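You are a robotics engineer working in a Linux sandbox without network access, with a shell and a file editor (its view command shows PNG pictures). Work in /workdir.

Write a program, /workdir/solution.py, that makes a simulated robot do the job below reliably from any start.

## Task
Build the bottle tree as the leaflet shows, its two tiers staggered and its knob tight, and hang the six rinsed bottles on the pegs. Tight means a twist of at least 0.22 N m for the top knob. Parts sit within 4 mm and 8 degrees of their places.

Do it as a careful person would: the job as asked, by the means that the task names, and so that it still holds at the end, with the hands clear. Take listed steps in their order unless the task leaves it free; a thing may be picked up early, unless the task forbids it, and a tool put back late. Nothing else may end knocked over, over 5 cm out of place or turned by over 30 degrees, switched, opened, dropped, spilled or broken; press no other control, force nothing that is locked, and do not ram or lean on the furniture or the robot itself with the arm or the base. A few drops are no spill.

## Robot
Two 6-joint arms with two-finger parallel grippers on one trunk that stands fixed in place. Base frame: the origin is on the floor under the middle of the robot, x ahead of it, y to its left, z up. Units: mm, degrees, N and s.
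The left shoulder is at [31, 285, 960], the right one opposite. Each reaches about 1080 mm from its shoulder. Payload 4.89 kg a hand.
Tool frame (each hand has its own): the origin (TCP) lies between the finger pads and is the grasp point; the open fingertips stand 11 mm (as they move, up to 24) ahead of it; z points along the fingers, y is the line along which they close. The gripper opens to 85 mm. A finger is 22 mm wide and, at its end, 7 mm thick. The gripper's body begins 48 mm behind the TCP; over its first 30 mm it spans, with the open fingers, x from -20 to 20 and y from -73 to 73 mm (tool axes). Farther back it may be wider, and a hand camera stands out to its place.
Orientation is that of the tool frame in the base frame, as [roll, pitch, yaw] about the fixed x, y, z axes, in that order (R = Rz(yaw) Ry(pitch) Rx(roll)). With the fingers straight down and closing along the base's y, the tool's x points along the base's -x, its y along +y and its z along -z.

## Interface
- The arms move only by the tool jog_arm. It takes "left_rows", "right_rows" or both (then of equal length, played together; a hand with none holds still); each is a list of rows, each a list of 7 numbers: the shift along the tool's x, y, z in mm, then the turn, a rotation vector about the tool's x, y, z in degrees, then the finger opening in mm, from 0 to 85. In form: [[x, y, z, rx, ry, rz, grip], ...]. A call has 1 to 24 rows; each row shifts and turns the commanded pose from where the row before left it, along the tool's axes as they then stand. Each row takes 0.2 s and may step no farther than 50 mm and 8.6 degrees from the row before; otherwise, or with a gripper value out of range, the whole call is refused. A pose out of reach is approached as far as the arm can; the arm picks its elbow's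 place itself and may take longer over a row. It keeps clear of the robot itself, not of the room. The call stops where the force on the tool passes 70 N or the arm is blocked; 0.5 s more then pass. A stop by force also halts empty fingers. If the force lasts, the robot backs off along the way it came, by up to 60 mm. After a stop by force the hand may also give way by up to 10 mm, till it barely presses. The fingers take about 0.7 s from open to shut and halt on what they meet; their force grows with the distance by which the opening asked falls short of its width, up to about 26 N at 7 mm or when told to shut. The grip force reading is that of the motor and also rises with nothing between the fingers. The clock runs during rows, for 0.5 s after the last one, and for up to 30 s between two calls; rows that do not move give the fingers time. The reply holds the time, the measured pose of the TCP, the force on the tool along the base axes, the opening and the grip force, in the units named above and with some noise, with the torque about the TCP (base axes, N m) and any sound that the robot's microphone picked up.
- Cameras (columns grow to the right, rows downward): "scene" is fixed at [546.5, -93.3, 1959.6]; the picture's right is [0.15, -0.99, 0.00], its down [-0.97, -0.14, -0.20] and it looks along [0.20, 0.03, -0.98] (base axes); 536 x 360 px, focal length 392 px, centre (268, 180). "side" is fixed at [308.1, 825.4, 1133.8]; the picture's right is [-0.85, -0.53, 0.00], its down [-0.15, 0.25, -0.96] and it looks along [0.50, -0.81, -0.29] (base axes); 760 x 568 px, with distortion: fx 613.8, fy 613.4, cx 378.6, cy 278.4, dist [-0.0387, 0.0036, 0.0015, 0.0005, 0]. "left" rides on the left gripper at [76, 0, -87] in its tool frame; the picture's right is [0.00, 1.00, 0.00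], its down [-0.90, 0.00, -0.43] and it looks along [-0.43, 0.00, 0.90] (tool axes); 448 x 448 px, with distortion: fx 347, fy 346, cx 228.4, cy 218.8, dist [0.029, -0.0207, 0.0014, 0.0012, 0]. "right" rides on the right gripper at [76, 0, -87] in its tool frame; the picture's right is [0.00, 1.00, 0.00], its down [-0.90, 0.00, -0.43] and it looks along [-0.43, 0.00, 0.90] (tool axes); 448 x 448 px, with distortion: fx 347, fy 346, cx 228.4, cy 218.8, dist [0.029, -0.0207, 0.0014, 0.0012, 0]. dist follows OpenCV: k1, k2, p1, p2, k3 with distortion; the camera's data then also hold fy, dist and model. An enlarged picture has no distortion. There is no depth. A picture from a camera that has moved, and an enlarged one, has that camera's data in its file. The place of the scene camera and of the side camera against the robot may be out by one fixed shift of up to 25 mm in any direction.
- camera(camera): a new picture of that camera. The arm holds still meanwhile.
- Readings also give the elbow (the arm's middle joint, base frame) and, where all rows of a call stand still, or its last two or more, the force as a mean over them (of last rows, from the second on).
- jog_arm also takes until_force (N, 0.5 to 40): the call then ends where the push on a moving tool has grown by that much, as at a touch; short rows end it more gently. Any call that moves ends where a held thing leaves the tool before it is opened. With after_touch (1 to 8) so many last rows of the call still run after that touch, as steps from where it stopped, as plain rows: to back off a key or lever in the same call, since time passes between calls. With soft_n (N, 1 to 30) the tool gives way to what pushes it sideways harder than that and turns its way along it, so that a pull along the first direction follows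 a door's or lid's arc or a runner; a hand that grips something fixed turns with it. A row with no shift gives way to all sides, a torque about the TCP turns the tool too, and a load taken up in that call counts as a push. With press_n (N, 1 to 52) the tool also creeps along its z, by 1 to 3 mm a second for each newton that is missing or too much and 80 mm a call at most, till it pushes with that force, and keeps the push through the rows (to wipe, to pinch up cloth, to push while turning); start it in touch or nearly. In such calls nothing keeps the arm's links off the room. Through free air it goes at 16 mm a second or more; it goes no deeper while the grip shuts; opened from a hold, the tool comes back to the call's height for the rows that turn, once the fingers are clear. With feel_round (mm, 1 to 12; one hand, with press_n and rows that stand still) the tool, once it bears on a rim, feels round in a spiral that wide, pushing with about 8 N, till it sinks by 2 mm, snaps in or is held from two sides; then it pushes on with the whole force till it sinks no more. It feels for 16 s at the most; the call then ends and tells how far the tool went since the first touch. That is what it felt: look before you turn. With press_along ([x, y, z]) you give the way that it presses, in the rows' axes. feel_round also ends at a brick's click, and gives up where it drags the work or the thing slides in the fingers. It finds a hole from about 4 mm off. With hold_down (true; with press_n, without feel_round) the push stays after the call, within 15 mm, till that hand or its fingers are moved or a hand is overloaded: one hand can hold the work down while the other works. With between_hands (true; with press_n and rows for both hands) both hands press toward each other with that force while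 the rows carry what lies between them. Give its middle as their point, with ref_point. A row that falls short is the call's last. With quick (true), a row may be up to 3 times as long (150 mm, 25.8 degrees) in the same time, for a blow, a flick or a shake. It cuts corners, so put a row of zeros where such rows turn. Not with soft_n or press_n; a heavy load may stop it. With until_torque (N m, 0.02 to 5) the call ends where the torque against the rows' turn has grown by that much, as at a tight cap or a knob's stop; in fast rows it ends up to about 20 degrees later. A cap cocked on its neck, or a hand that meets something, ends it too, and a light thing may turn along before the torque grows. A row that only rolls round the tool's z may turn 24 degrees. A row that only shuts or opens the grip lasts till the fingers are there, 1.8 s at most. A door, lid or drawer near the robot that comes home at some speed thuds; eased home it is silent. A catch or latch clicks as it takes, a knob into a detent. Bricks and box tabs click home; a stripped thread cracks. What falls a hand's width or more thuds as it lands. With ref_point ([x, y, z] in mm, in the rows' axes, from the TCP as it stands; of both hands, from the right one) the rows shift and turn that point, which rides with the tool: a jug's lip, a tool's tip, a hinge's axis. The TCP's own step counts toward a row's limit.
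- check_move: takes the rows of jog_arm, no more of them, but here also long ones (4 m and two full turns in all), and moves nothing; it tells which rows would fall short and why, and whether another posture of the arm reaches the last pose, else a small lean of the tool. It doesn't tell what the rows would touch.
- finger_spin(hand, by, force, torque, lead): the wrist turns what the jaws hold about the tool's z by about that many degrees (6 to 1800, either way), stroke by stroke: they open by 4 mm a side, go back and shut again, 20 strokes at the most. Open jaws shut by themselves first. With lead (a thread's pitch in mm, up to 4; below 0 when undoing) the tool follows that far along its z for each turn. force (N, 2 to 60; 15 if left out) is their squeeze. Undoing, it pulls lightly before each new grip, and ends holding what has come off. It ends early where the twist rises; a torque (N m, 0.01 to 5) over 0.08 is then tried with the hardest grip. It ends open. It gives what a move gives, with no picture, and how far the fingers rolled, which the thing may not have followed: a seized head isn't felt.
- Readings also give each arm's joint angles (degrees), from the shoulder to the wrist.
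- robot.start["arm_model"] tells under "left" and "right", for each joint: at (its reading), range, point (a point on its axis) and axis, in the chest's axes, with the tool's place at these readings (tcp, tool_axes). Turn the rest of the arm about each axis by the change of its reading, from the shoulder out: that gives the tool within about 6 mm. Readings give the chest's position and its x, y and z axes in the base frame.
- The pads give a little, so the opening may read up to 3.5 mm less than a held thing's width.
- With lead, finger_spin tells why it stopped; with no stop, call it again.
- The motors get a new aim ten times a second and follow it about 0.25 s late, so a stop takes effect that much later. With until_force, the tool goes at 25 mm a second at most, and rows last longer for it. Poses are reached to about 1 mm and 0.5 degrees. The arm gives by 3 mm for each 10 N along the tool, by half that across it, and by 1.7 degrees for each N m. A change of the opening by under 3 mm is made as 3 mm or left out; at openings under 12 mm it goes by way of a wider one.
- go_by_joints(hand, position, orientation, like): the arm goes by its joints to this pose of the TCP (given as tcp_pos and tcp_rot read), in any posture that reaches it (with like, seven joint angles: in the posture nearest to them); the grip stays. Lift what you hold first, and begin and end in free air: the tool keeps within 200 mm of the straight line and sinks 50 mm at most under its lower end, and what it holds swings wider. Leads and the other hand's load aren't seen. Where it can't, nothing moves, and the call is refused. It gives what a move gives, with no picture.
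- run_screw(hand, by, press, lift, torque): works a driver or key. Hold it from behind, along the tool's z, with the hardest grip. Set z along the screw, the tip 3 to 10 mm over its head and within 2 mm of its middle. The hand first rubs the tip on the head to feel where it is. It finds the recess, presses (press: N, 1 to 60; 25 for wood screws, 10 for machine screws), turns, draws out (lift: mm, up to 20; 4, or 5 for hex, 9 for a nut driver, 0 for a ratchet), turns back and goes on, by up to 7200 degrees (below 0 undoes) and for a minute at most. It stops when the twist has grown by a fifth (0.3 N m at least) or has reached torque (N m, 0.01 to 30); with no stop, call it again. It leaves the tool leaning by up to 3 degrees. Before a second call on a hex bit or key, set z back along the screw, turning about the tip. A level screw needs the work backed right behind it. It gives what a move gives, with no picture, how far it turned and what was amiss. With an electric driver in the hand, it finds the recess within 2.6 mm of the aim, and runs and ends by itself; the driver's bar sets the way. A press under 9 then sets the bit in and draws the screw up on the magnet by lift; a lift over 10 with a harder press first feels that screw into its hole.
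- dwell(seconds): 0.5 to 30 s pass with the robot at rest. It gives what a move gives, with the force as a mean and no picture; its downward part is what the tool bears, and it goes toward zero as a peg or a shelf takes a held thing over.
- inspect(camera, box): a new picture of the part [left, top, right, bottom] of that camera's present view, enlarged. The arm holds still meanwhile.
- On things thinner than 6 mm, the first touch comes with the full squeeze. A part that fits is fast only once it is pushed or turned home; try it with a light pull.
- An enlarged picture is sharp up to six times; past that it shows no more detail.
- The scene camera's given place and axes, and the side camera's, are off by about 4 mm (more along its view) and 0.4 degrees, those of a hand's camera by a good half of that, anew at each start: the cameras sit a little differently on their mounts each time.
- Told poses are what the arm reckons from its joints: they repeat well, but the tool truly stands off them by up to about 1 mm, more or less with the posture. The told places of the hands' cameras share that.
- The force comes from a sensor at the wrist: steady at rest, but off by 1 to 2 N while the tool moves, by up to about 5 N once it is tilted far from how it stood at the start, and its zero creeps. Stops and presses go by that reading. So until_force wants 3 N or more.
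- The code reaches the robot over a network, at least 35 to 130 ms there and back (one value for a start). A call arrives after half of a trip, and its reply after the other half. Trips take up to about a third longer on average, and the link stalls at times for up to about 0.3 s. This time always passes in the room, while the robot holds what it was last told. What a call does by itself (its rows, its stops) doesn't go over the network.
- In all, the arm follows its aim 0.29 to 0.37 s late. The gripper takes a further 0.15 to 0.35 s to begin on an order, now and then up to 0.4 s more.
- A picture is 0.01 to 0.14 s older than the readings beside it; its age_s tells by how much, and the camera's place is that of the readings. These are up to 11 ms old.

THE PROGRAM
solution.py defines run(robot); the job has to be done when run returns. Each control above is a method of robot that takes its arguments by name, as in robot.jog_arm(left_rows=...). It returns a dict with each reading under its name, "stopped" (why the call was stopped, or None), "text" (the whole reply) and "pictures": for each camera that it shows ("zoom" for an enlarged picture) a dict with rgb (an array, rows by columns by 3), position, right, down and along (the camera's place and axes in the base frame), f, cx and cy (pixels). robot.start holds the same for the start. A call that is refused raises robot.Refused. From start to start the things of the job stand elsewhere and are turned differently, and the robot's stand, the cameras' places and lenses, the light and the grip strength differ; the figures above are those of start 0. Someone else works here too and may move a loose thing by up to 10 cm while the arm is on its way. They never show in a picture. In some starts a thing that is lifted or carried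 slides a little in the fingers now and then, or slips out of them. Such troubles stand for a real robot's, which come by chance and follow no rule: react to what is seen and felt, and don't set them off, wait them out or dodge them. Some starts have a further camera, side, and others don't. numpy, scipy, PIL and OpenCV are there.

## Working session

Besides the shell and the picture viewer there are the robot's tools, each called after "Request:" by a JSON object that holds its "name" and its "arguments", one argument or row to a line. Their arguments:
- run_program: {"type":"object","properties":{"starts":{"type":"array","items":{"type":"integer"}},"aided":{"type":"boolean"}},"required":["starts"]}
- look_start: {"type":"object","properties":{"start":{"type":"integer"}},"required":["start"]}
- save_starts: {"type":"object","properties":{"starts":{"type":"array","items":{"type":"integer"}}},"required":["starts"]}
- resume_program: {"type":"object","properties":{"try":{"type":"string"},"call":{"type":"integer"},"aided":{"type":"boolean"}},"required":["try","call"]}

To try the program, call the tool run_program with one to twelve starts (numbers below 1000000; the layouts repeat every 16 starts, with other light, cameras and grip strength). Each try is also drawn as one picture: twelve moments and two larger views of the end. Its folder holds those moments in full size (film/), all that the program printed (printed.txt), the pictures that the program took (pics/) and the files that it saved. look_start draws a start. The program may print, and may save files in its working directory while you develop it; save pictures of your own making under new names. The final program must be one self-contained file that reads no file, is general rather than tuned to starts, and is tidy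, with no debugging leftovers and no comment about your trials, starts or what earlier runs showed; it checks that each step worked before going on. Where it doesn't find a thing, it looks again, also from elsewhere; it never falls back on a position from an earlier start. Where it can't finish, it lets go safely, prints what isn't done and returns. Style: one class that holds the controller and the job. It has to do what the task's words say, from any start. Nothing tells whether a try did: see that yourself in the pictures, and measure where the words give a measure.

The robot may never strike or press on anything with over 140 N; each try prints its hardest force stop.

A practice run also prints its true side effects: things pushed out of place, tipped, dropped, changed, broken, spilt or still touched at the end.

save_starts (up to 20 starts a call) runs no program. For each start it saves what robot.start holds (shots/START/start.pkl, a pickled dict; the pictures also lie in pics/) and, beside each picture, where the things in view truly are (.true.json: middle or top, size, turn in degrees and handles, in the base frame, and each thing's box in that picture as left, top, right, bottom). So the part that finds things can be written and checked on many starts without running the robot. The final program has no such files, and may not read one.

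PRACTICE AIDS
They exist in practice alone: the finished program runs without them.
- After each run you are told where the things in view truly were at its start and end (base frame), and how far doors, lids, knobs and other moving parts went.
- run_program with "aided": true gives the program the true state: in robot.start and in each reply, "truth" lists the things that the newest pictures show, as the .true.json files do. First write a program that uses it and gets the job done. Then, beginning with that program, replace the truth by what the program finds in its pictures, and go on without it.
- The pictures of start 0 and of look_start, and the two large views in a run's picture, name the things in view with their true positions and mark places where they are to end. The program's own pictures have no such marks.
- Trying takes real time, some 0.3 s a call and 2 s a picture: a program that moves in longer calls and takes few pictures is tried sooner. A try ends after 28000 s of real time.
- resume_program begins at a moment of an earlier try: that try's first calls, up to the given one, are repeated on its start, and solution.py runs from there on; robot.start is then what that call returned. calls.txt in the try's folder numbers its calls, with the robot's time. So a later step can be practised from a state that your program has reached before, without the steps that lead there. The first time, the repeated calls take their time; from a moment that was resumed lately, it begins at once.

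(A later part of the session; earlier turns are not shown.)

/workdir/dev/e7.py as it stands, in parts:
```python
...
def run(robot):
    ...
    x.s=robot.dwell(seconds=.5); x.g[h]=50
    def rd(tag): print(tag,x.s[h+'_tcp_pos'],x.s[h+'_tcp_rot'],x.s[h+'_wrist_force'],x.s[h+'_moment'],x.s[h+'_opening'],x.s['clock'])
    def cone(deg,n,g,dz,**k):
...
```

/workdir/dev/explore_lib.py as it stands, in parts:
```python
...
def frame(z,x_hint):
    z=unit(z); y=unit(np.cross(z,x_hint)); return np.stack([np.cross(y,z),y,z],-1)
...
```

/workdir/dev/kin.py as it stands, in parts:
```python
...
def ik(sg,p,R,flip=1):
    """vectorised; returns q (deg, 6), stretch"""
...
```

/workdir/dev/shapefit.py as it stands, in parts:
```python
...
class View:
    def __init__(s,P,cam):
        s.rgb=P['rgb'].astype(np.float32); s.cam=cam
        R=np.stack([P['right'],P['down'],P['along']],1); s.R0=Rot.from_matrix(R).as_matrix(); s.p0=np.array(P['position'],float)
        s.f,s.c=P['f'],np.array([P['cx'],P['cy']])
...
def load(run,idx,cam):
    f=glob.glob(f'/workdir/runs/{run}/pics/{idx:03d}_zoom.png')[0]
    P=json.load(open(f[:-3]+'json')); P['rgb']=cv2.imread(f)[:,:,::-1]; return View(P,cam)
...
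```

View /tmp/a.png

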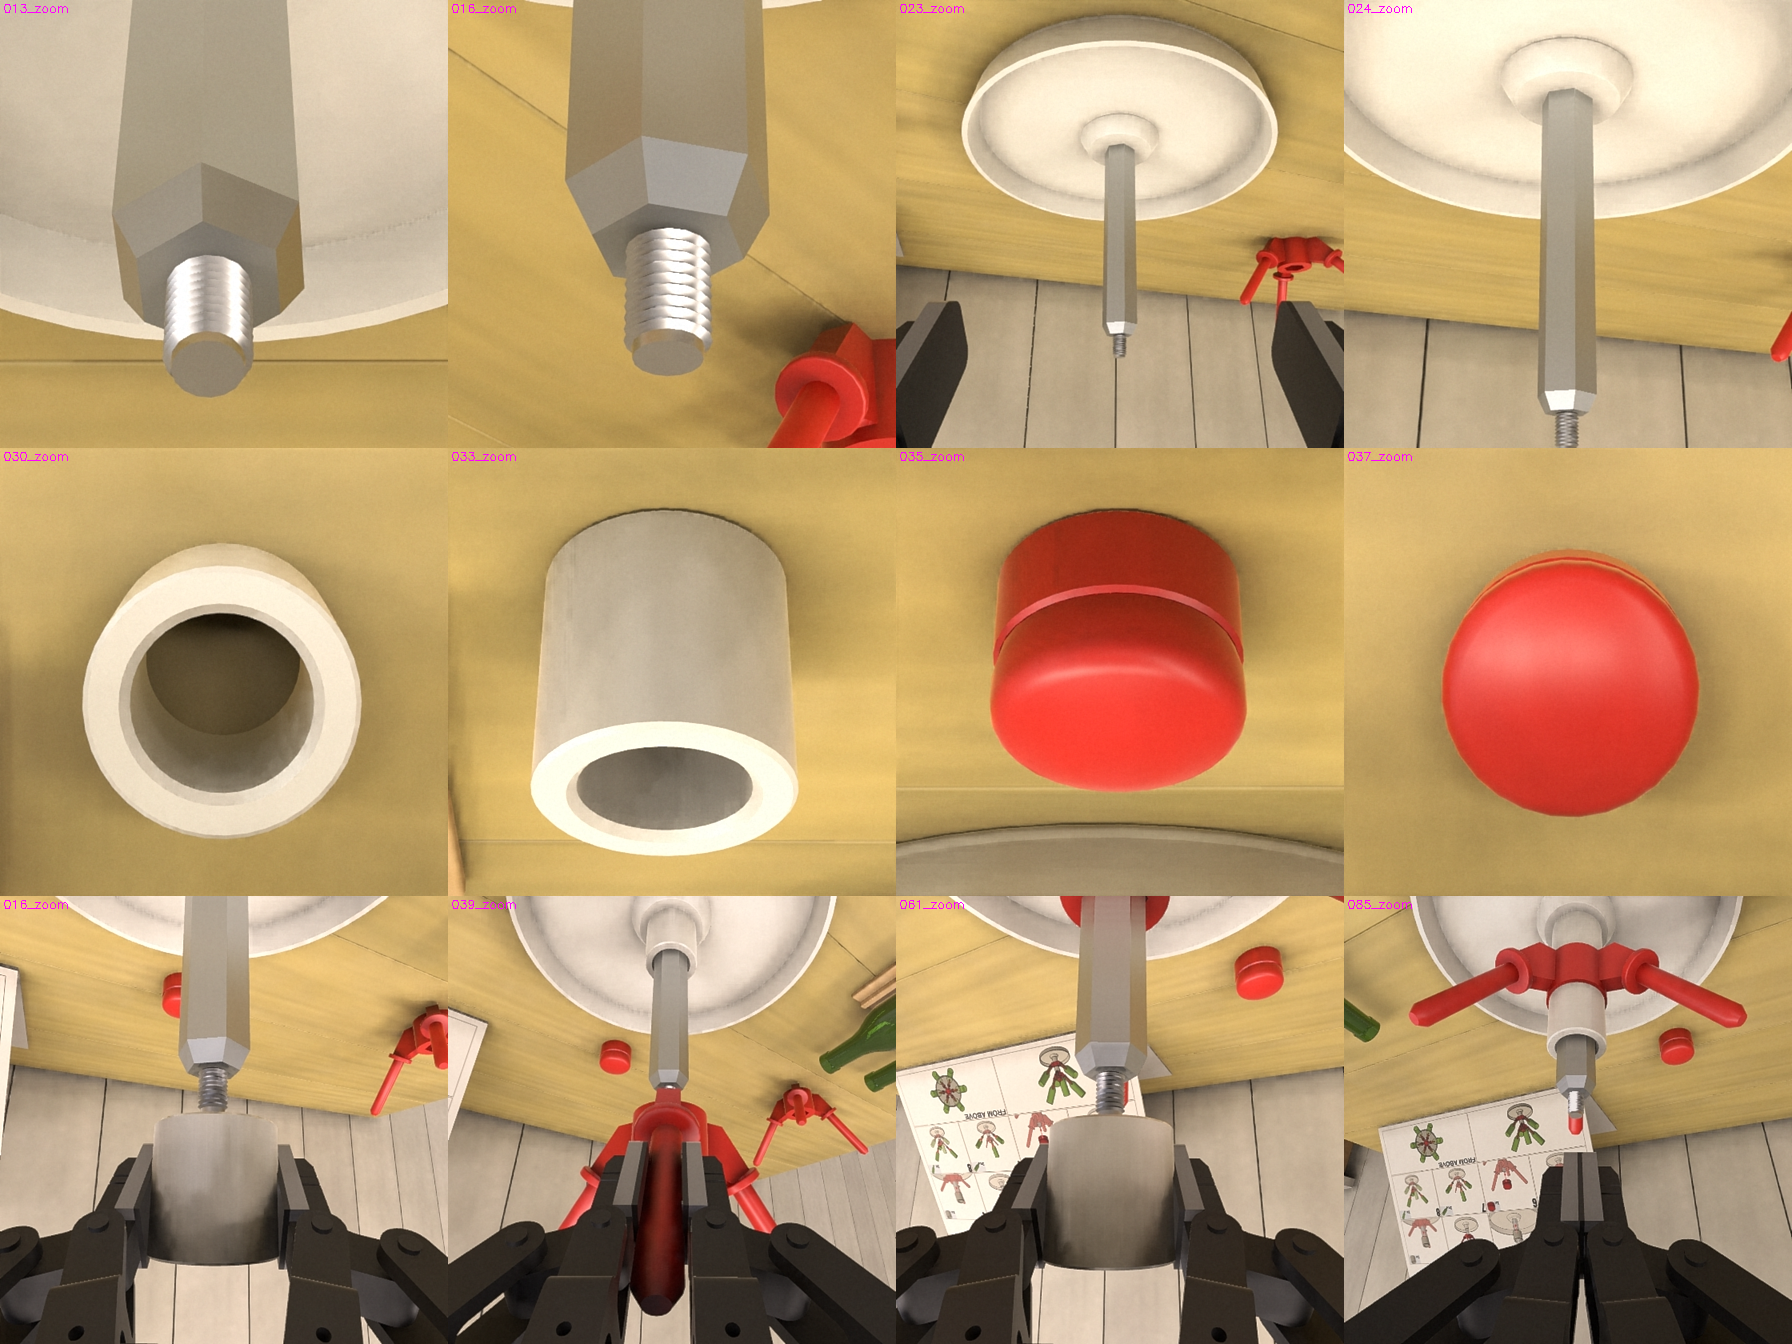

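```bash
cd /workdir; cat > dev/stats.py <<'EOF'
import pickle,numpy as np,json
from kin import *
def rz(d): return Rot.from_euler('z',d,degrees=True).as_matrix()
for i in range(16):
    s=pickle.load(open(f'../shots/{i}/start.pkl','rb'))
    for cam in('scene','side'):
        P=s['pictures'][cam]; T=json.load(open(f'../shots/{i}/pics/000_{cam}.true.json'))['things']; im=P['rgb'].astype(float)
        r=(im[...,0]-im[...,1])/(im[...,0]+im[...,1]+15); b=(im[...,2]-im[...,0])/(im[...,0]+im[...,2]+15)
        def px(name,f,q):
            out=[]
            for t in T:
                if name in t['name']:
                    l,tp,rr,bb=t['box']; v=f[tp:bb,l:rr].ravel()
                    if len(v)>30: out.append(im[tp:bb,l:rr].reshape(-1,3)[np.argsort(v)[int(q*len(v))]])
            return np.median(out,0) if out else np.zeros(3)
        g=-r-im.sum(-1)/2000
        C=[px('tier',r,.93),px('wine',g,.8),px('base',im.sum(-1),.8),px('tier',r,.4)]
        print(i,cam[:2],*[f"{c.astype(int)} {(c[0]-c[1])/(c[0]+c[1]+15):.2f} {(c[2]-c[1])/(c[1]+c[2]+15):.2f}|" for c in C])
EOF
cd dev; python3 stats.py
```

```text
0 sc [185  56  44] 0.50 -0.10| [64 82 36] -0.11 -0.34| [236 225 200] 0.02 -0.06| [191 162  95] 0.08 -0.25|
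0 si [123  32  15] 0.53 -0.27| [54 67 23] -0.10 -0.42| [217 205 175] 0.03 -0.08| [165 141  91] 0.07 -0.20|
1 sc [162  47  35] 0.51 -0.13| [61 80 36] -0.12 -0.33| [219 210 193] 0.02 -0.04| [175 150  89] 0.07 -0.24|
1 si [111  28  14] 0.53 -0.24| [55 72 27] -0.12 -0.39| [196 187 169] 0.02 -0.05| [182 156  92] 0.07 -0.24|
2 sc [175  49  29] 0.53 -0.21| [60 68 27] -0.06 -0.37| [227 213 188] 0.03 -0.06| [179 144  81] 0.10 -0.26|
2 si [120  29  12] 0.55 -0.29| [63 74 29] -0.07 -0.38| [244 218 186] 0.05 -0.08| [210 168  93] 0.11 -0.27|
3 sc [161  45  26] 0.52 -0.21| [65 79 40] -0.08 -0.29| [211 201 183] 0.02 -0.05| [166 141  83] 0.08 -0.24|
3 si [192  48  35] 0.56 -0.13| [67 80 33] -0.08 -0.37| [212 199 179] 0.03 -0.05| [178 148  84] 0.09 -0.26|
4 sc [169  44  31] 0.54 -0.14| [69 85 37] -0.09 -0.35| [226 212 189] 0.03 -0.06| [183 152  87] 0.09 -0.26|
4 si [156  36  21] 0.58 -0.20| [62 74 34] -0.08 -0.32| [197 181 165] 0.04 -0.04| [156 130  80] 0.08 -0.22|
5 sc [142  44  24] 0.49 -0.24| [54 69 27] -0.10 -0.37| [213 214 192] -0.00 -0.05| [173 154  90] 0.06 -0.25|
5 si [146  36  19] 0.56 -0.24| [59 72 30] -0.09 -0.36| [236 219 194] 0.04 -0.06| [206 171  98] 0.09 -0.26|
6 sc [206  63  46] 0.50 -0.14| [83 98 50] -0.08 -0.30| [254 253 239] 0.00 -0.03| [216 180 109] 0.09 -0.23|
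6 si [156  39  29] 0.56 -0.12| [59 74 28] -0.10 -0.39| [213 201 186] 0.03 -0.04| [188 160 100] 0.08 -0.22|
7 sc [186  52  33] 0.53 -0.19| [83 88 38] -0.03 -0.35| [243 213 175] 0.06 -0.09| [194 150  80] 0.12 -0.29|
7 si [163  38  20] 0.58 -0.24| [68 80 29] -0.08 -0.41| [211 187 155] 0.06 -0.09| [185 147  80] 0.11 -0.28|
8 sc [140  46  28] 0.46 -0.21| [59 81 41] -0.14 -0.29| [210 221 213] -0.02 -0.02| [159 149 118] 0.03 -0.11|
8 si [155  46  34] 0.51 -0.12| [59 73 37] -0.10 -0.29| [206 200 186] 0.01 -0.03| [214 192 154] 0.05 -0.11|
9 sc [194  54  41] 0.53 -0.11| [69 77 30] -0.05 -0.38| [212 189 163] 0.06 -0.07| [151 117  63] 0.12 -0.28|
9 si [151  38  20] 0.55 -0.25| [71 88 33] -0.09 -0.40| [203 186 159] 0.04 -0.07| [125 102  63] 0.09 -0.22|
10 sc [177  52  41] 0.51 -0.10| [63 74 35] -0.07 -0.31| [221 211 197] 0.02 -0.03| [173 147  90] 0.08 -0.23|
10 si [124  33  19] 0.53 -0.21| [57 74 33] -0.12 -0.33| [198 193 174] 0.01 -0.05| [180 157  95] 0.06 -0.23|
11 sc [190  57  47] 0.51 -0.09| [66 72 43] -0.04 -0.22| [212 201 183] 0.03 -0.05| [165 138  81] 0.09 -0.24|
11 si [104  25  13] 0.54 -0.22| [59 72 34] -0.09 -0.31| [212 199 180] 0.03 -0.05| [173 151 115] 0.06 -0.13|
12 sc [192  55  44] 0.52 -0.10| [79 95 45] -0.08 -0.32| [233 222 200] 0.02 -0.05| [186 155  91] 0.09 -0.24|
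12 si [146  39  19] 0.54 -0.27| [78 93 42] -0.08 -0.34| [235 219 195] 0.03 -0.06| [221 185 139] 0.08 -0.14|
13 sc [181  58  45] 0.48 -0.11| [64 78 34] -0.09 -0.35| [245 232 211] 0.03 -0.05| [189 161 100] 0.08 -0.22|
13 si [157  43  26] 0.53 -0.20| [56 74 27] -0.12 -0.40| [226 218 203] 0.02 -0.03| [198 171 107] 0.07 -0.22|
14 sc [133  37  20] 0.51 -0.24| [51 53 32] -0.01 -0.21| [199 191 174] 0.02 -0.04| [152 129  74] 0.08 -0.25|
14 si [156  36  22] 0.58 -0.18| [52 64 25] -0.09 -0.37| [178 167 151] 0.03 -0.05| [152 127  73] 0.08 -0.25|
15 sc [140  38  23] 0.53 -0.19| [59 74 34] -0.10 -0.33| [184 171 155] 0.04 -0.05| [134 109  64] 0.10 -0.24|
15 si [137  43  30] 0.48 -0.15| [63 84 35] -0.13 -0.37| [209 206 194] 0.01 -0.03| [172 152  98] 0.06 -0.21|
```

```bash
cd /workdir; cat > dev/main.py <<'EOF'
"""Builds the bottle tree, tightens its knob and hangs the six bottles on its pegs.

Things are found in the scene camera's picture and measured by fitting their outlines to
enlarged pictures. Poses are 4 x 4 matrices in the base frame; units are mm, degrees and N.
A part's own z runs along its bore, so every part goes home along -z of its seat.
"""
from itertools import product
from types import SimpleNamespace as Record

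import cv2
import numpy as np
from numpy.linalg import inv, norm
from scipy.ndimage import gaussian_filter, gaussian_filter1d, map_coordinates, maximum_filter
from scipy.spatial.transform import Rotation

X, Y, Z = np.eye(3)
SIDE = {"left": 1, "right": -1}
OTHER = {"left": "right", "right": "left"}
UPPER_ARM, FOREARM, WRIST_ACROSS, WRIST_ALONG, TOOL_LENGTH = 425.0, 392.0, 134.0, 100.0, 242.2
JOINT_RANGE = np.array([[-165, -90, 0, -62, 14, -171], [165, 108, 160, 268, 166, 171]])
WORK_AREA = np.array([[560, -680], [1300, 680]])
WORK_MIDDLE = np.array([880.0, 0.0, 740.0])

STACK = (("sleeve", 22), ("tier", 62), ("sleeve", 98), ("tier", 138), ("knob", 174))
POST_TOP, STUD_TOP, KNOB_START, PEG_LENGTH, PITCH = 172, 188, 183, 78, 1.5
ENTRY_GAP, BACK_OFF, LIFT = 12, 60, 70
TIGHT, TWIST_AIM = 0.35, 0.5
ATTEMPTS = 5


# ---------------------------------------------------------------- geometry

def unit(vector):
    return vector / (norm(vector, axis=-1, keepdims=True) + 1e-12)


def pose(shift=(0, 0, 0), turn=(0, 0, 0)):
    """Poses from shifts and rotation vectors."""
    shift, turn = np.broadcast_arrays(shift, turn)
    result = np.zeros(shift.shape[:-1] + (4, 4))
    rotation = Rotation.from_rotvec(np.radians(turn).reshape(-1, 3)).as_matrix()
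    result[..., :3, :3] = rotation.reshape(shift.shape[:-1] + (3, 3))
    result[..., :3, 3] = shift
    result[..., 3, 3] = 1
    return result


def spin(angles):
    return pose(turn=np.multiply.outer(angles, Z))


def rise(heights):
    return pose(np.multiply.outer(heights, Z))


def offset(start, end):
    """Shift and rotation vector that lead from one pose to another, in the first one's axes."""
    step = inv(start) @ end
    return step[..., :3, 3], Rotation.from_matrix(step[..., :3, :3]).as_rotvec(degrees=True)


def angle(first, second):
    return np.degrees(np.arccos(np.clip(first @ second, -1, 1)))


def transform(at, points):
    return points @ np.swapaxes(at[..., :3, :3], -1, -2) + at[..., None, :3, 3]


def move_balls(at, balls):
    """Balls are rows of x, y, z and radius."""
    return np.c_[transform(at, balls[:, :3]), balls[:, 3]]


def rod(length, radius, at=np.eye(4), ring=0):
    """A cylinder along z of a pose; with ring, a tube of that radius and half that wall."""
    return [*at[:3, 3], *at[:3, 2], length, radius, ring]


def move_rods(at, rods):
    return np.c_[transform(at, rods[:, :3]), rods[:, 3:6] @ at[:3, :3].T, rods[:, 6:]]


def rod_distance(points, rods):
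    """Signed distance from points to the nearest rod."""
    points, rods = points.astype(np.float32), rods.astype(np.float32)
    start, axis, (length, radius, ring) = rods[:, :3], rods[:, 3:6], rods[:, 6:].T
    along = points @ axis.T - (start * axis).sum(1)
    square = (points ** 2).sum(-1)[..., None] - 2 * points @ start.T + (start ** 2).sum(1)
    radial = abs(np.sqrt(np.maximum(square - along ** 2, 0)) - ring) - radius
    axial = abs(along - length / 2) - length / 2
    outside = np.sqrt(np.maximum(radial, 0) ** 2 + np.maximum(axial, 0) ** 2)
    return (outside + np.minimum(np.maximum(radial, axial), 0)).min(-1)


# ---------------------------------------------------------------- the arms

def shoulder(hand):
    return np.array([60.0, 420.0 * SIDE[hand], 960.0])


def arm_plane(heading):
    cos, sin = np.cos(heading), np.sin(heading)
    return np.stack([cos, sin, 0 * cos], -1), np.stack([-sin, cos, 0 * cos], -1)


def solve_arm(hand, tool):
    """Joint angles for tool poses, and the reserve (about mm) to the limits of the arm."""
    side, x, z = SIDE[hand], tool[..., :3, 0], tool[..., :3, 2]
    wrist = tool[..., :3, 3] - TOOL_LENGTH * z - shoulder(hand)
    heading = np.arctan2(wrist[..., 1], wrist[..., 0]) + side * np.arcsin(
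        np.minimum(WRIST_ACROSS / norm(wrist[..., :2], axis=-1), 1))
    ahead, across = arm_plane(heading)
    link = unit(np.cross(z, across))
    end = wrist - WRIST_ALONG * link
    out, up = (end * ahead).sum(-1), end[..., 2]
    stretch = np.hypot(out, up)
    bend = np.arccos(np.clip(
        (stretch ** 2 - UPPER_ARM ** 2 - FOREARM ** 2) / (2 * UPPER_ARM * FOREARM), -1, 1))
    lift = np.arctan2(out, up) - np.arctan2(FOREARM * np.sin(bend), UPPER_ARM + FOREARM * np.cos(bend))
    nod = lift + bend - np.arctan2((link * ahead).sum(-1), link[..., 2]) + np.pi / 2
    swing = np.arccos(np.clip(-side * (z * across).sum(-1), -1, 1))
    roll = np.arctan2(side * (np.cross(link, x) * z).sum(-1), -(x * link).sum(-1))
    joints = np.degrees(np.stack([-side * heading, lift, bend, nod, swing, roll], -1))
    joints[..., 3] = (joints[..., 3] + 77) % 360 - 77
    room = 2 * np.minimum(joints - JOINT_RANGE[0] + [0, 0, 90, 0, 0, 0], JOINT_RANGE[1] - joints)
    return joints, np.minimum(room.min(-1), UPPER_ARM + FOREARM - 2 - stretch)


def place_arm(hand, joints):
    """Tool poses for joint angles, and the centres of balls that cover forearm and wrist."""
    side = SIDE[hand]
    turn, lift, bend, nod, swing, roll = np.moveaxis(np.radians(joints), -1, 0)[..., None]
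    ahead, across = arm_plane(-side * turn[..., 0])
    upper, fore, link = (np.sin(a) * ahead + np.cos(a) * Z
                         for a in (lift, lift + bend, lift + bend - nod + np.pi / 2))
    elbow = shoulder(hand) + UPPER_ARM * upper
    end = elbow + FOREARM * fore
    corner = end - WRIST_ACROSS * side * across
    z = np.sin(swing) * np.cross(across, link) - side * np.cos(swing) * across
    x = side * np.sin(roll) * np.cross(z, link) - np.cos(roll) * link
    tool = pose(corner + WRIST_ALONG * link + TOOL_LENGTH * z)
    tool[..., :3, :3] = np.stack([x, np.cross(z, x), z], -1)
    centres = [elbow + FOREARM * fore * part for part in (0.25, 0.4, 0.55, 0.7, 0.85, 1)]
    centres += [(end + corner) / 2, corner - 20 * link, corner + 45 * link]
    return tool, np.stack(centres, -2)


ARM_RADIUS = 55


def hand_balls(opening):
    """Balls that cover a hand, in its tool frame."""
    pad, tip = opening / 2, 22 - 11 * (opening / 85) ** 3
    knuckle, joint = np.array([pad + 26, tip - 52]), np.array([58 + opening / 14, -72 - opening / 4])
    link, root = np.array([pad + 6, tip - 44]), np.array([13, -82])
    half = [(x, pad + 3.5, tip - 4, 4) for x in (-7, 0, 7)]
    half += [(x, pad + 6.5, tip - back, 7) for x in (-4.5, 4.5) for back in (13, 22, 31, 40)]
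    half += [(x, pad + 16, tip - 48, 9) for x in (-6, 6)]
    half += [(0, *point, 14) for point in np.linspace(knuckle, joint, 4)]
    half += [(x, *point, 9) for x in (-11, 11) for point in np.linspace(link, root, 5)[1:4]]
    half += [(0, 14, -71, 19), (0, 26, -90, 20), (-45, 8, -96, 14), (-45, 8, -115, 14), (80, 8, -103, 20)]
    middle = [(55, 0, -117, 9), (0, 0, -128, 43), (0, 0, -160, 45), (0, 0, -195, 47), (0, 0, -250, 55)]
    return np.r_[half, np.multiply(half, [1, -1, 1, 1]), middle]


def leaning(lean, flip=0):
    """A tool pose that points down z of a frame, leaning towards its x, with y level."""
    return pose(turn=(180 - lean) * Y) @ spin(flip)


# ---------------------------------------------------------------- the things

def lathe(*profile, corners=40, at=np.eye(4)):
    """The corners of a convex turned piece with a profile of (radius, height) pairs."""
    rim = spin(np.arange(corners) * 360 / corners)[:, :3, 0]
    return transform(at, np.concatenate([radius * rim + height * Z for radius, height in profile]))


def make_kind(colour, groups, rods, middle, blob, **more):
    """A kind of thing: groups of convex pieces that share an outline, and rods for its bulk."""
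    rods = np.array(rods, float)
    balls = []
    for *start, ax, ay, az, length, radius, ring in rods:
        if not ring and radius < 2 * length:
            inset = min(radius, length / 2)
            for along in np.linspace(inset, length - inset, int(np.ceil(length / radius))):
                balls.append([*(start + along * np.array([ax, ay, az])), radius])
    return Record(colour=colour, groups=groups, rods=rods, balls=np.array(balls),
                  middle=middle * Z, blob=blob, **more)


def make_grasps(along, leans, depth, rolls=(0,), at=np.eye(4)):
    """Grasps across a round piece along z of a pose. Each list starts with the best choice."""
    tools, grips, costs = [], [], []
    for height, lean, roll, flip in product(along, leans, rolls, (0, 180)):
        grip = at @ pose(height * Z, roll * Z)
        grips.append(grip)
        tools.append(grip @ leaning(lean, flip) @ rise(depth))
        costs.append(abs(height - along[0]) / 12 + abs(lean - leans[0]) / 15 + flip / 180
                     + abs(roll) / 30)
    return Record(tools=np.array(tools), grips=np.array(grips), costs=np.array(costs))


def make_kinds():
    collar = pose((50, 0, 34), 38 * Y)
    pegs = spin([0, 120, 240]) @ collar
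    under = transform(collar, np.array([[9, 0, -4.4], [-9, 0, -4.4]]))
    fin = np.array([[18, 0, 0], [34, 0, 0], [18, 0, 30], *under])
    fin = np.r_[fin + 6 * Y, fin - 6 * Y]
    tier = [lathe((21.8, 0), (21.8, 36))]
    for turn, peg in zip(spin([0, 120, 240]), pegs):
        tier += [lathe((6.5, 0), (6.5, PEG_LENGTH - 5), (3.5, PEG_LENGTH), corners=20, at=peg),
                 lathe((14, -4.4), (14, 0), corners=24, at=peg), transform(turn, fin)]
    hexagon = dict(corners=6, at=spin(30))
    post = [lathe((12.7, 22), (12.7, 164), (9.5, POST_TOP), **hexagon),
            lathe((4.9, POST_TOP), (4.9, STUD_TOP - 1), (4.2, STUD_TOP), corners=20)]
    bottle = [lathe((13.3, 0.5), (13.3, 11.5)), lathe((12.3, 0), (12.3, 42)),
              lathe((12.3, 42), (15.6, 56)),
              lathe((15.6, 56), (23.7, 71), (27, 85), (27, 186), (25, 190))]
    upright = np.eye(4)[None]
    around = spin(np.arange(0, 360, 15))
    return pegs, {
        "base": make_kind(
            "pale", [[lathe((119.5, 0), (124.8, 27.5), corners=72)], post,
                     [lathe((12.7, 164), (9.5, POST_TOP), **hexagon)]],
            [rod(28, 3, ring=122), rod(8, 122), rod(22, 30), rod(POST_TOP, 12.7), rod(STUD_TOP, 5)],
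            middle=25, blob=70, rests=upright),
        "sleeve": make_kind(
            "pale", [[lathe((20, 0), (20, 40))]], [rod(40, 20)], middle=25, blob=13, count=2,
            rests=upright, turns=around, width=40, opening=64,
            grasps=make_grasps((25,), (50, 45, 55, 60), 0)),
        "tier": make_kind(
            "red", [tier],
            [rod(36, 22)] + [rod(PEG_LENGTH, 6.5, peg) for peg in pegs]
            + [rod(30, 14, peg @ rise(-30)) for peg in pegs],
            middle=30, blob=20, count=2,
            rests=spin(np.arange(0, 120, 5)), turns=spin([0, 120, 240]), width=13, opening=40,
            grasps=make_grasps((45,), (0, 15, -15, 30, -30, 45, -45), 0,
                               range(-90, 91, 15), collar)),
        "knob": make_kind(
            "red", [[lathe((19.8, 0), (19.8, 26), (18.8, 29.5), (16, 31.8), (8, 33))]],
            [rod(33, 20)], middle=25, blob=13, count=1,
            rests=upright, turns=around, width=40, opening=64,
            grasps=make_grasps((26,), (30, 20, 40, 50), 0)),
        "bottle": make_kind(
            "green", [bottle], [rod(60, 14), rod(20, 22, rise(55)), rod(120, 27, rise(70))],
            middle=120, blob=22, count=6,
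            rests=rise(32) @ spin(np.arange(0, 360, 6)) @ pose(turn=-90 * Y),
            turns=around, width=54, opening=70,
            grasps=make_grasps((112, 100, 124, 90, 135), (75, 90, 60, 105, 45, 120, 30), -5)),
    }


PEGS, KINDS = make_kinds()


def make_thing(name, at):
    return Record(name=name, kind=KINDS[name], pose=at)


def middle_of(thing):
    return transform(thing.pose, thing.kind.middle[None])[0]


# ---------------------------------------------------------------- pictures

def colour_level(colour, rgb):
    """How far pixels have a colour: about 0 on the table and 1 on a thing of that colour."""
    r, g, b = np.moveaxis(rgb, -1, 0)
    if colour == "red":
        level = ((r - g) / (r + g + 15) - 0.1) / 0.4
    elif colour == "green":
        level = ((g - r) / (g + r + 15) + (2 * g - r - b) / (2 * g + r + b + 30)) / 0.3
    else:
        level = ((b - g) / (b + g + 15) + 0.25) / 0.2
    return np.clip(level, -0.1, 1.3)


def camera_pose(picture):
    at = pose(picture["position"])
    axes = np.stack([picture["right"], picture["down"], picture["along"]], 1)
    at[:3, :3] = Rotation.from_matrix(axes).as_matrix()
    return at


def project(shot, points):
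    """Pixels and depths of points."""
    local = (points - shot.pose[:3, 3]) @ shot.pose[:3, :3]
    return shot.f * local[:, :2] / local[:, 2:] + shot.centre, local[:, 2]


def silhouette(shot, things, corner=(0, 0), size=None):
    """A mask of the pixels that things cover, in the whole picture or a square part of it."""
    mask = np.zeros((size, size) if size else shot.rgb.shape[:2], np.uint8)
    for thing in things:
        for piece in thing.kind.groups[0]:
            pixels, depth = project(shot, transform(thing.pose, piece))
            if depth.min() > 15:
                hull = cv2.convexHull(np.round((pixels - corner) * 8).astype(np.int32))
                cv2.fillConvexPoly(mask, hull, 1, shift=3)
    return mask


def group_outline(shot, pieces, spacing=5):
    """Points on the common outline of convex pieces, with outward normals in the picture."""
    hulls = []
    for piece in pieces:
        pixels, depth = project(shot, piece)
        if depth.min() > 15:
            order = cv2.convexHull(pixels.astype(np.float32), returnPoints=False)[:, 0]
            sides = np.roll(pixels[order], -1, 0) - pixels[order]
            hulls.append(Record(corners=piece[order], pixels=pixels[order], lengths=norm(sides, axis=1),
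                                normals=unit(sides[:, ::-1] * [1, -1])))
    points, normals = [np.zeros((0, 3))], [np.zeros((0, 2))]
    for hull in hulls:
        ends = np.cumsum(hull.lengths)
        along = np.arange(spacing / 2, ends[-1], spacing)
        side = np.searchsorted(ends, along)
        rest = ((ends[side] - along) / hull.lengths[side])[:, None]
        point = hull.corners[side] * rest + np.roll(hull.corners, -1, 0)[side] * (1 - rest)
        pixel, normal = project(shot, point)[0], hull.normals[side]
        keep = ((pixel > 5) & (pixel < np.subtract(shot.rgb.shape[1::-1], 6))).all(1)
        for other in hulls:
            if other is not hull:
                beyond = (pixel + 2 * normal) @ other.normals.T - (other.pixels * other.normals).sum(1)
                keep &= beyond.max(1) > 1
        points.append(point[keep])
        normals.append(normal[keep])
    return np.concatenate(points), np.concatenate(normals)


def outline(shot, thing, balls):
    """The part of a thing's outline that no ball hides."""
    found = [group_outline(shot, [transform(thing.pose, piece) for piece in group])
             for group in thing.kind.groups]
    points, normals = (np.concatenate(part) for part in zip(*found))
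    rays, centres, radii = points - shot.pose[:3, 3], balls[:, :3] - shot.pose[:3, 3], balls[:, 3]
    along = unit(rays) @ centres.T
    nearest = np.minimum(along, norm(rays, axis=1)[:, None])
    gap = (centres ** 2).sum(1) - 2 * along * nearest + nearest ** 2
    seen = ~((gap < (radii + 1) ** 2) & (along > radii)).any(1)
    return points[seen], normals[seen]


def find_edges(shot, colour, pixels, normals, reach):
    """Distances along the normals to where a thing of that colour ends, and where one was found."""
    steps = np.arange(-reach - 3, reach + 3.1, 0.5)
    line = pixels[:, None] + steps[:, None] * normals[:, None]
    rgb = np.stack([map_coordinates(plane, [line[..., 1], line[..., 0]], order=1, mode="nearest")
                    for plane in np.moveaxis(shot.rgb, -1, 0)], -1)
    change = norm(gaussian_filter1d(rgb, 1.6, axis=1, order=1), axis=2)
    strength = -6 * gaussian_filter1d(colour_level(colour, rgb), 2, axis=1, order=1)
    if colour == "pale":
        strength = np.maximum(strength, 0) + 20 * change / (norm(rgb, axis=2) + 60)
    rows = np.arange(len(pixels))
    rough = (strength * np.exp(-0.5 * (steps / reach) ** 2) * (abs(steps) <= reach)).argmax(1)
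    near = abs(np.arange(len(steps)) - rough[:, None]) <= 3
    best = np.clip((change * near).argmax(1), 1, len(steps) - 2)
    before, peak, after = (change[rows, best + shift] for shift in (-1, 0, 1))
    fraction = np.clip(0.5 * (before - after) / (before - 2 * peak + after - 1e-6), -1, 1)
    return steps[best] + 0.5 * fraction, strength[rows, rough] > 0.25


def leverage(frame, points, pull):
    """Change of the residuals with a shift and a turn of the points about a frame."""
    axes = frame[:3, :3]
    return np.c_[pull @ axes, np.radians(np.cross(points - frame[:3, 3], pull)) @ axes]


def body(things, frame, spread):
    """Things that move as one in a fit, by about that spread in the axes of the frame."""
    return Record(things=things, frame=frame, spread=spread, starts=[thing.pose for thing in things])


def fit_outlines(shots, bodies, everything, reaches, cameras=()):
    """Moves the bodies, and the mounts of the cameras given, till outlines and edges agree.

    Each body is told how many points of its outline were in view and which share lay on an edge.
    """
    blocks = [*bodies, *shots, *cameras]
    slots = {id(block): slice(6 * i, 6 * i + 6) for i, block in enumerate(blocks)}
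    stiffness = np.concatenate([block.spread for block in blocks]) ** -2.0
    state = np.zeros(len(stiffness))
    mounts = {id(camera): camera.error for camera in cameras}

    def moved(block):
        return pose(*state[slots[id(block)]].reshape(2, 3))

    def settle():
        for camera in cameras:
            camera.error = mounts[id(camera)] @ moved(camera)
        for shot in shots:
            shot.pose = shot.told @ shot.camera.error @ moved(shot)
        for part in bodies:
            for thing, start in zip(part.things, part.starts):
                thing.pose = part.frame @ moved(part) @ inv(part.frame) @ start

    for reach in reaches:
        settle()
        slopes, misses = [np.zeros((0, len(state)))], [np.zeros(0)]
        for part in bodies:
            part.seen, matched = 0, 0
            for shot, thing in product(shots, part.things):
                balls = [move_balls(other.pose, other.kind.balls) for other in everything
                         if other is not thing]
                points, normals = outline(shot, thing, np.concatenate([shot.arms, *balls]))
                if not len(points):
                    continue
                pixels, depth = project(shot, points)
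                scale = shot.f / np.median(depth)
                window = np.clip(reach * scale, 2.5, 45)
                miss, found = find_edges(shot, thing.kind.colour, pixels, normals, window)
                part.seen += len(points)
                matched += (found & (abs(miss) < max(1.2, 0.6 * scale))).sum()
                slant = ((pixels - shot.centre) * normals).sum(1)
                pull = np.c_[shot.f * normals, -slant] / depth[:, None] @ shot.pose[:3, :3].T
                slope = np.zeros((len(points), len(state)))
                slope[:, slots[id(part)]] = leverage(part.frame, points, pull)
                for block in (shot, shot.camera):
                    if id(block) in slots:
                        slope[:, slots[id(block)]] = -leverage(shot.pose, points, pull)
                slopes.append(slope[found] / (0.4 * window))
                misses.append(miss[found] / (0.4 * window))
            part.support = matched / max(part.seen, 1)
        slope, miss = np.concatenate(slopes), np.concatenate(misses)
        step = np.zeros(len(state))
        for _ in range(6):
            weight = 0.5 / (1 + (miss - slope @ step) ** 2) ** 2
            normal = slope.T @ (slope * weight[:, None]) + np.diag(stiffness)
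            step = np.linalg.solve(normal, slope.T @ (weight * miss) - stiffness * state)
        state += step
    settle()


def on_plane(shot, pixel, height):
    ray = shot.pose[:3, :3] @ np.append((pixel - shot.centre) / shot.f, 1)
    return shot.pose[:3, 3] + ray * (height - shot.pose[2, 3]) / min(ray[2], -1e-3)


def search(shot, name, table, known):
    """Places where a thing of that name may lie on the table, the likeliest first."""
    kind = KINDS[name]
    level = colour_level(kind.colour, shot.rgb)
    alike = [thing for thing in known if thing.kind.colour == kind.colour]
    level[cv2.dilate(silhouette(shot, alike), np.ones((5, 5))) > 0] = 0
    scale = shot.f / norm(on_plane(shot, shot.centre, table) - shot.pose[:3, 3])
    blobs = gaussian_filter(level, kind.blob * scale) - gaussian_filter(level, 2.5 * kind.blob * scale)
    peaks = np.argwhere((blobs == maximum_filter(blobs, int(2 * kind.blob * scale) + 1)) & (blobs > 0.08))
    half, play = int((7 * kind.blob + 20) * scale), int(1.5 * kind.blob * scale) + 2
    padded = np.pad(level, half + play)
    band = np.ones((2 * int(5 * scale + 1.5) + 1,) * 2)
    found = []
    for row, column in sorted(peaks, key=lambda peak: -blobs[tuple(peak)]):
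        seed = np.array([column, row])
        spot = on_plane(shot, seed, table + 30)
        if len(found) > 15 or not ((spot[:2] > WORK_AREA[0]) & (spot[:2] < WORK_AREA[1])).all():
            continue
        patch = padded[row:row + 2 * (half + play) + 1, column:column + 2 * (half + play) + 1]
        options = []
        for rest in rise(table) @ kind.rests:
            middle = transform(rest, kind.middle[None])[0]
            thing = make_thing(name, pose(on_plane(shot, seed, middle[2]) - middle) @ rest)
            inside = silhouette(shot, [thing], seed - half, 2 * half + 1)
            ring = cv2.dilate(inside, band) - inside
            template = inside / max(inside.sum(), 1) - ring / max(ring.sum(), 1)
            _, score, _, best = cv2.minMaxLoc(
                cv2.matchTemplate(patch, template.astype(np.float32), cv2.TM_CCORR))
            thing.pose = pose(on_plane(shot, seed + best - play, middle[2]) - middle) @ rest
            options.append((score, thing))
        found.append(max(options, key=lambda option: option[0]))
    return [thing for score, thing in sorted(found, key=lambda option: -option[0]) if score > 0.3]


# ---------------------------------------------------------------- the job

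class BottleTree:
    """The controller and the job. A step that fails raises RuntimeError and is tried again."""

    def __init__(self, robot):
        self.robot = robot
        self.readings = robot.start
        self.opening = dict.fromkeys(SIDE, 85.0)
        self.cameras = {}
        for name in ("scene", *SIDE):
            picture = robot.start["pictures"][name]
            carrier = self.tool(name) if name in SIDE else np.eye(4)
            self.cameras[name] = Record(
                mount=inv(carrier) @ camera_pose(picture), error=np.eye(4), f=picture["f"],
                centre=np.array([picture["cx"], picture["cy"]]),
                size=np.array(picture["rgb"].shape[1::-1]),
                spread=np.repeat((2.5, 0.3) if name in SIDE else (12, 0.5), 3))
        self.table = WORK_MIDDLE[2]
        self.base = None
        self.stack, self.hung, self.loose = [], [], []
        self.held = None
        self.tight = False

    # ------------------------------------------------------------ moving

    def tool(self, hand):
        at = pose(self.readings[hand + "_tcp_pos"])
        at[:3, :3] = Rotation.from_euler("xyz", self.readings[hand + "_tcp_rot"], degrees=True).as_matrix()
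        return at

    def force(self, hand):
        return np.array(self.readings[hand + "_wrist_force"])

    def follow(self, hand, path, **options):
        """Goes along poses, the first being the present one. False if the robot stopped it."""
        rows = np.c_[(*offset(path[:-1], path[1:]), np.full(len(path) - 1, self.opening[hand]))].tolist()
        for first in range(0, len(rows), 24):
            self.readings = self.robot.jog_arm(**{hand + "_rows": rows[first:first + 24]}, **options)
            if self.readings["stopped"]:
                return False
        return True

    def line(self, hand, target, step=40, **options):
        start = self.tool(hand)
        shift, turn = offset(start, target)
        parts = np.linspace(0, 1, int(max(norm(shift) / step, norm(turn) / 8)) + 2)[:, None]
        return self.follow(hand, start @ pose(parts * shift, parts * turn), **options)

    def settle(self, hand, target):
        """Ends a move in free air at its target."""
        for _ in range(2):
            shift, turn = offset(self.tool(hand), target)
            if norm(shift) < 0.7 and norm(turn) < 0.5:
                return
            self.require(self.line(hand, target))

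    def grip(self, hand, opening):
        self.opening[hand] = float(opening)
        self.follow(hand, np.array([self.tool(hand)] * 2))

    def require(self, went):
        if not went:
            raise RuntimeError(self.readings["stopped"])

    def things(self):
        return [thing for thing in (self.base, *self.stack, *self.hung, *self.loose) if thing]

    def arm_balls(self, hand):
        tool = self.tool(hand)
        centres = place_arm(hand, solve_arm(hand, tool)[0])[1]
        return np.r_[move_balls(tool, hand_balls(self.readings[hand + "_opening"])),
                     np.c_[centres, np.full(len(centres), ARM_RADIUS)]]

    def obstacles(self, hand):
        other = self.tool(OTHER[hand])
        rods = [move_rods(thing.pose, thing.kind.rods) for thing in self.things()]
        return np.concatenate([*rods, [rod(420, 130, other @ rise(-380))]])

    def clearance(self, hand, joints, balls, rods, floor):
        """Least distance from the arm, with these balls on its tool, to rods, floor and forearm."""
        tool, arm = place_arm(hand, joints)
        carried = transform(tool, balls[:, :3])
        centres = np.concatenate([carried, arm], -2)
        radii = np.r_[balls[:, 3], np.full(arm.shape[-2], ARM_RADIUS)]
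        room = np.minimum(rod_distance(centres, rods), centres[..., 2] - floor) - radii
        far = balls[:, 2] > -200
        own = norm(carried[..., far, None, :] - arm[..., None, :6, :], axis=-1).min(-1)
        return np.minimum(room.min(-1), (own - balls[far, 3] - ARM_RADIUS).min(-1))

    def strain(self, hand, stations, rods, floor):
        """A cost for each choice of stations (tool poses, opening); infinite if one is barred."""
        solved = [solve_arm(hand, tools) for tools, _ in stations]
        reserve = np.min([reserve for _, reserve in solved], 0)
        cost = np.where(reserve > 0, 40 * np.exp(-np.maximum(reserve, 0) / 15), np.inf)
        for (joints, _), (_, opening) in zip(solved, stations):
            free = np.isfinite(cost)
            if free.any():
                room = self.clearance(hand, joints[free], hand_balls(opening), rods, floor)
                cost[free] += np.where(room > 1, 15 * np.exp(-np.maximum(room, 0) / 5), np.inf)
        return cost + abs(solved[0][0][..., 4] - 90) / 60 + abs(solved[0][0][..., 5]) / 120

    def joint_path(self, hand, start, end, step, turn):
        """Joint angles from start to end, with tool poses no farther apart than step and turn."""
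        shifts, turns = offset(*(place_arm(hand, np.linspace(start, end, 13))[0][part]
                                 for part in (slice(0, -1), slice(1, None))))
        count = 12.2 * max(norm(shifts, axis=1).max() / step, norm(turns, axis=1).max() / turn)
        return np.linspace(start, end, int(count) + 2)

    def travel(self, hand, target):
        """Goes to a pose by the cheapest free way over two raised via poses."""
        balls = hand_balls(self.opening[hand])
        if self.held and self.held.hand == hand:
            balls = np.r_[balls, move_balls(self.held.hold, self.held.thing.kind.balls)]
        rods = self.obstacles(hand)

        def vias(at):
            home = unit((shoulder(hand) - at[:3, 3]) * (X + Y))
            poses = np.array([pose(up * Z + back * home) @ at for up, back in (
                (0, 0), (60, 0), (140, 0), (240, 0), (60, 70), (150, 150), (260, 260))])
            joints, reserve = solve_arm(hand, poses)
            return [joints[0], *joints[1:][reserve[1:] > 5]]

        def cost(start, end):
            if start is end:
                return 0
            path = self.joint_path(hand, start, end, 20, 6)
            room = self.clearance(hand, path, balls, rods, self.table)
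            low = place_arm(hand, path)[0][:, 2, 3] < self.table + 170
            if room[1:].min() < min(0, room[0] - 1):
                return np.inf
            return 5 + (1 + 30 * np.exp(-room / 14) + 2 * low).sum()

        firsts, lasts = vias(self.tool(hand)), vias(target)
        leave = [cost(firsts[0], via) for via in firsts]
        arrive = [cost(via, lasts[0]) for via in lasts]
        total, i, j = min((leave[i] + cost(firsts[i], lasts[j]) + arrive[j], i, j)
                          for i, j in product(range(len(firsts)), range(len(lasts))))
        if not np.isfinite(total):
            raise RuntimeError(f"no free way for the {hand} hand")
        for start, end in ((firsts[0], firsts[i]), (firsts[i], lasts[j]), (lasts[j], lasts[0])):
            if start is not end:
                present = solve_arm(hand, self.tool(hand))[0]
                self.require(self.follow(hand, place_arm(hand, self.joint_path(hand, present, end, 45, 8))[0]))
        shift, turn = offset(self.tool(hand), target)
        if norm(shift) > 15 or norm(turn) > 6:
            raise RuntimeError(f"the {hand} hand fell short")

    def aim(self, hand, eye, target, roll=0):
        """The tool pose that puts a hand's camera at eye, looking at target."""
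        sight = unit(target - eye)
        heading = np.degrees(np.arctan2(sight[1], sight[0]))
        camera = pose(eye) @ spin(heading) @ leaning(angle(sight, -Z), 90 + roll)
        return camera @ inv(self.cameras[hand].mount)

    def park(self):
        """Both hands go where they hide nothing from the scene camera and can watch the tree."""
        for hand in sorted(SIDE, key=lambda name: -self.tool(name)[0, 3]):
            eye = np.array([390, 400 * SIDE[hand], 1130])
            target = self.aim(hand, eye, WORK_MIDDLE + 120 * Z)
            shift, turn = offset(self.tool(hand), target)
            if norm(shift) > 15 or norm(turn) > 6:
                self.travel(hand, target)

    # ------------------------------------------------------------ looking

    def take(self, name, target=None, radius=None):
        """An undistorted picture, enlarged to a ball about the target if one is given."""
        camera = self.cameras[name]
        middle, half = camera.size / 2, camera.size / 2
        if target is not None:
            carrier = self.tool(name) if name in SIDE else np.eye(4)
            local = transform(inv(carrier @ camera.mount @ camera.error), target[None])[0]
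            depth = max(local[2], 1)
            half = half * np.clip(camera.f * radius / depth / half[1], 1 / 6, 1)
            middle = np.clip(camera.centre + camera.f * local[:2] / depth, half, camera.size - half)
        box = np.round(np.r_[middle - half, middle + half]).astype(int).tolist()
        picture = self.robot.inspect(camera=name, box=box)["pictures"]["zoom"]
        told = camera_pose(picture)
        return Record(
            camera=camera, rgb=picture["rgb"].astype(np.float32), f=picture["f"],
            centre=np.array([picture["cx"], picture["cy"]]) - 0.5, told=told, pose=told @ camera.error,
            arms=np.concatenate([self.arm_balls(hand) for hand in SIDE]),
            spread=np.repeat((0.5, 0.06) if name in SIDE else (0.2, 0.02), 3))

    def fit(self, shots, bodies, reaches=(8, 5, 3, 2, 1.2), cameras=()):
        everything = self.things() + ([self.held.thing] if self.held else [])
        fit_outlines(shots, bodies, everything, reaches, cameras)

    def tree_body(self, spread=(3, 3, 0.5, 0.1, 0.1, 0.3)):
        return body([self.base, *self.stack], self.base.pose, spread)

    def resting_body(self, thing, spread=(8, 8, 2, 0.5, 0.5, 6)):
        return body([thing], pose(middle_of(thing)), spread)

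    def views_of_table(self):
        """Pictures of the whole table: from the scene camera first, then from the hands."""
        self.park()
        yield self.take("scene")
        for hand, x in product(SIDE, (950, 720)):
            eye = np.array([x - 330, 280 * SIDE[hand], 1280])
            self.travel(hand, self.aim(hand, eye, np.array([x, 230 * SIDE[hand], self.table])))
            shot = self.take(hand)
            self.park()
            yield shot

    def find_base(self):
        for shot in self.views_of_table():
            for thing in search(shot, "base", self.table, []):
                found = self.resting_body(thing, (15, 15, 3, 0.1, 0.1, 0.1))
                self.fit([shot], [found], (20, 12, 8, 5))
                if found.support > 0.45:
                    self.base = thing
                    return shot
        raise RuntimeError("the base is not to be seen")

    def calibrate(self):
        """Measures the base from several sides, and with it how the cameras sit on their mounts."""
        self.find_loose(self.find_base())
        centre = self.base.pose[:3, 3]
        shots, details = [self.take("scene", centre + 60 * Z, 200)], []
        for hand in SIDE:
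            shots.append(self.take(hand, centre + 80 * Z, 190))
            home = unit((shoulder(hand) - centre) * (X + Y))
            for turn, slope, roll in ((-35, 50, -70), (0, 25, 0), (35, 50, 70), (0, 55, 160 * SIDE[hand])):
                sight = transform(spin(turn), home[None])[0] * np.sin(np.radians(slope))
                eye = centre + 70 * Z + 400 * (sight + np.cos(np.radians(slope)) * Z)
                target = self.aim(hand, eye, centre + 70 * Z, roll)
                if np.isfinite(self.strain(hand, [(target[None], 85)], self.obstacles(hand), self.table)[0]):
                    self.travel(hand, target)
                    shots.append(self.take(hand, centre + 70 * Z, 180))
                    details.append(self.take(hand, centre + 165 * Z, 35))
            self.park()
        cameras = list(self.cameras.values())
        self.fit(shots, [self.tree_body((20, 20, 10, 0.05, 0.05, 0.1))], (35, 25, 15, 8, 4, 2), cameras)
        options = []
        for start in self.base.pose @ spin(np.arange(0, 60, 10)):
            self.base.pose = start
            tree = self.tree_body((1, 1, 1, 0.05, 0.05, 8))
            self.fit(details, [tree], (2, 1.2, 0.8, 0.5))
            options.append((tree.support, self.base.pose))
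        self.base.pose = max(options, key=lambda option: option[0])[1]
        tree = self.tree_body((3, 3, 3, 0.05, 0.05, 3))
        self.fit(shots + details, [tree], (2, 1.2, 0.8, 0.8), cameras)
        if tree.support < 0.5:
            raise RuntimeError("the base could not be measured")
        self.table = self.base.pose[2, 3]
        self.loose = []

    def missing(self, name):
        known = sum(thing.name == name for thing in self.things())
        return KINDS[name].count - known

    def find_loose(self, shot):
        """Follows the loose things that are known and searches for the others."""
        for thing in list(self.loose):
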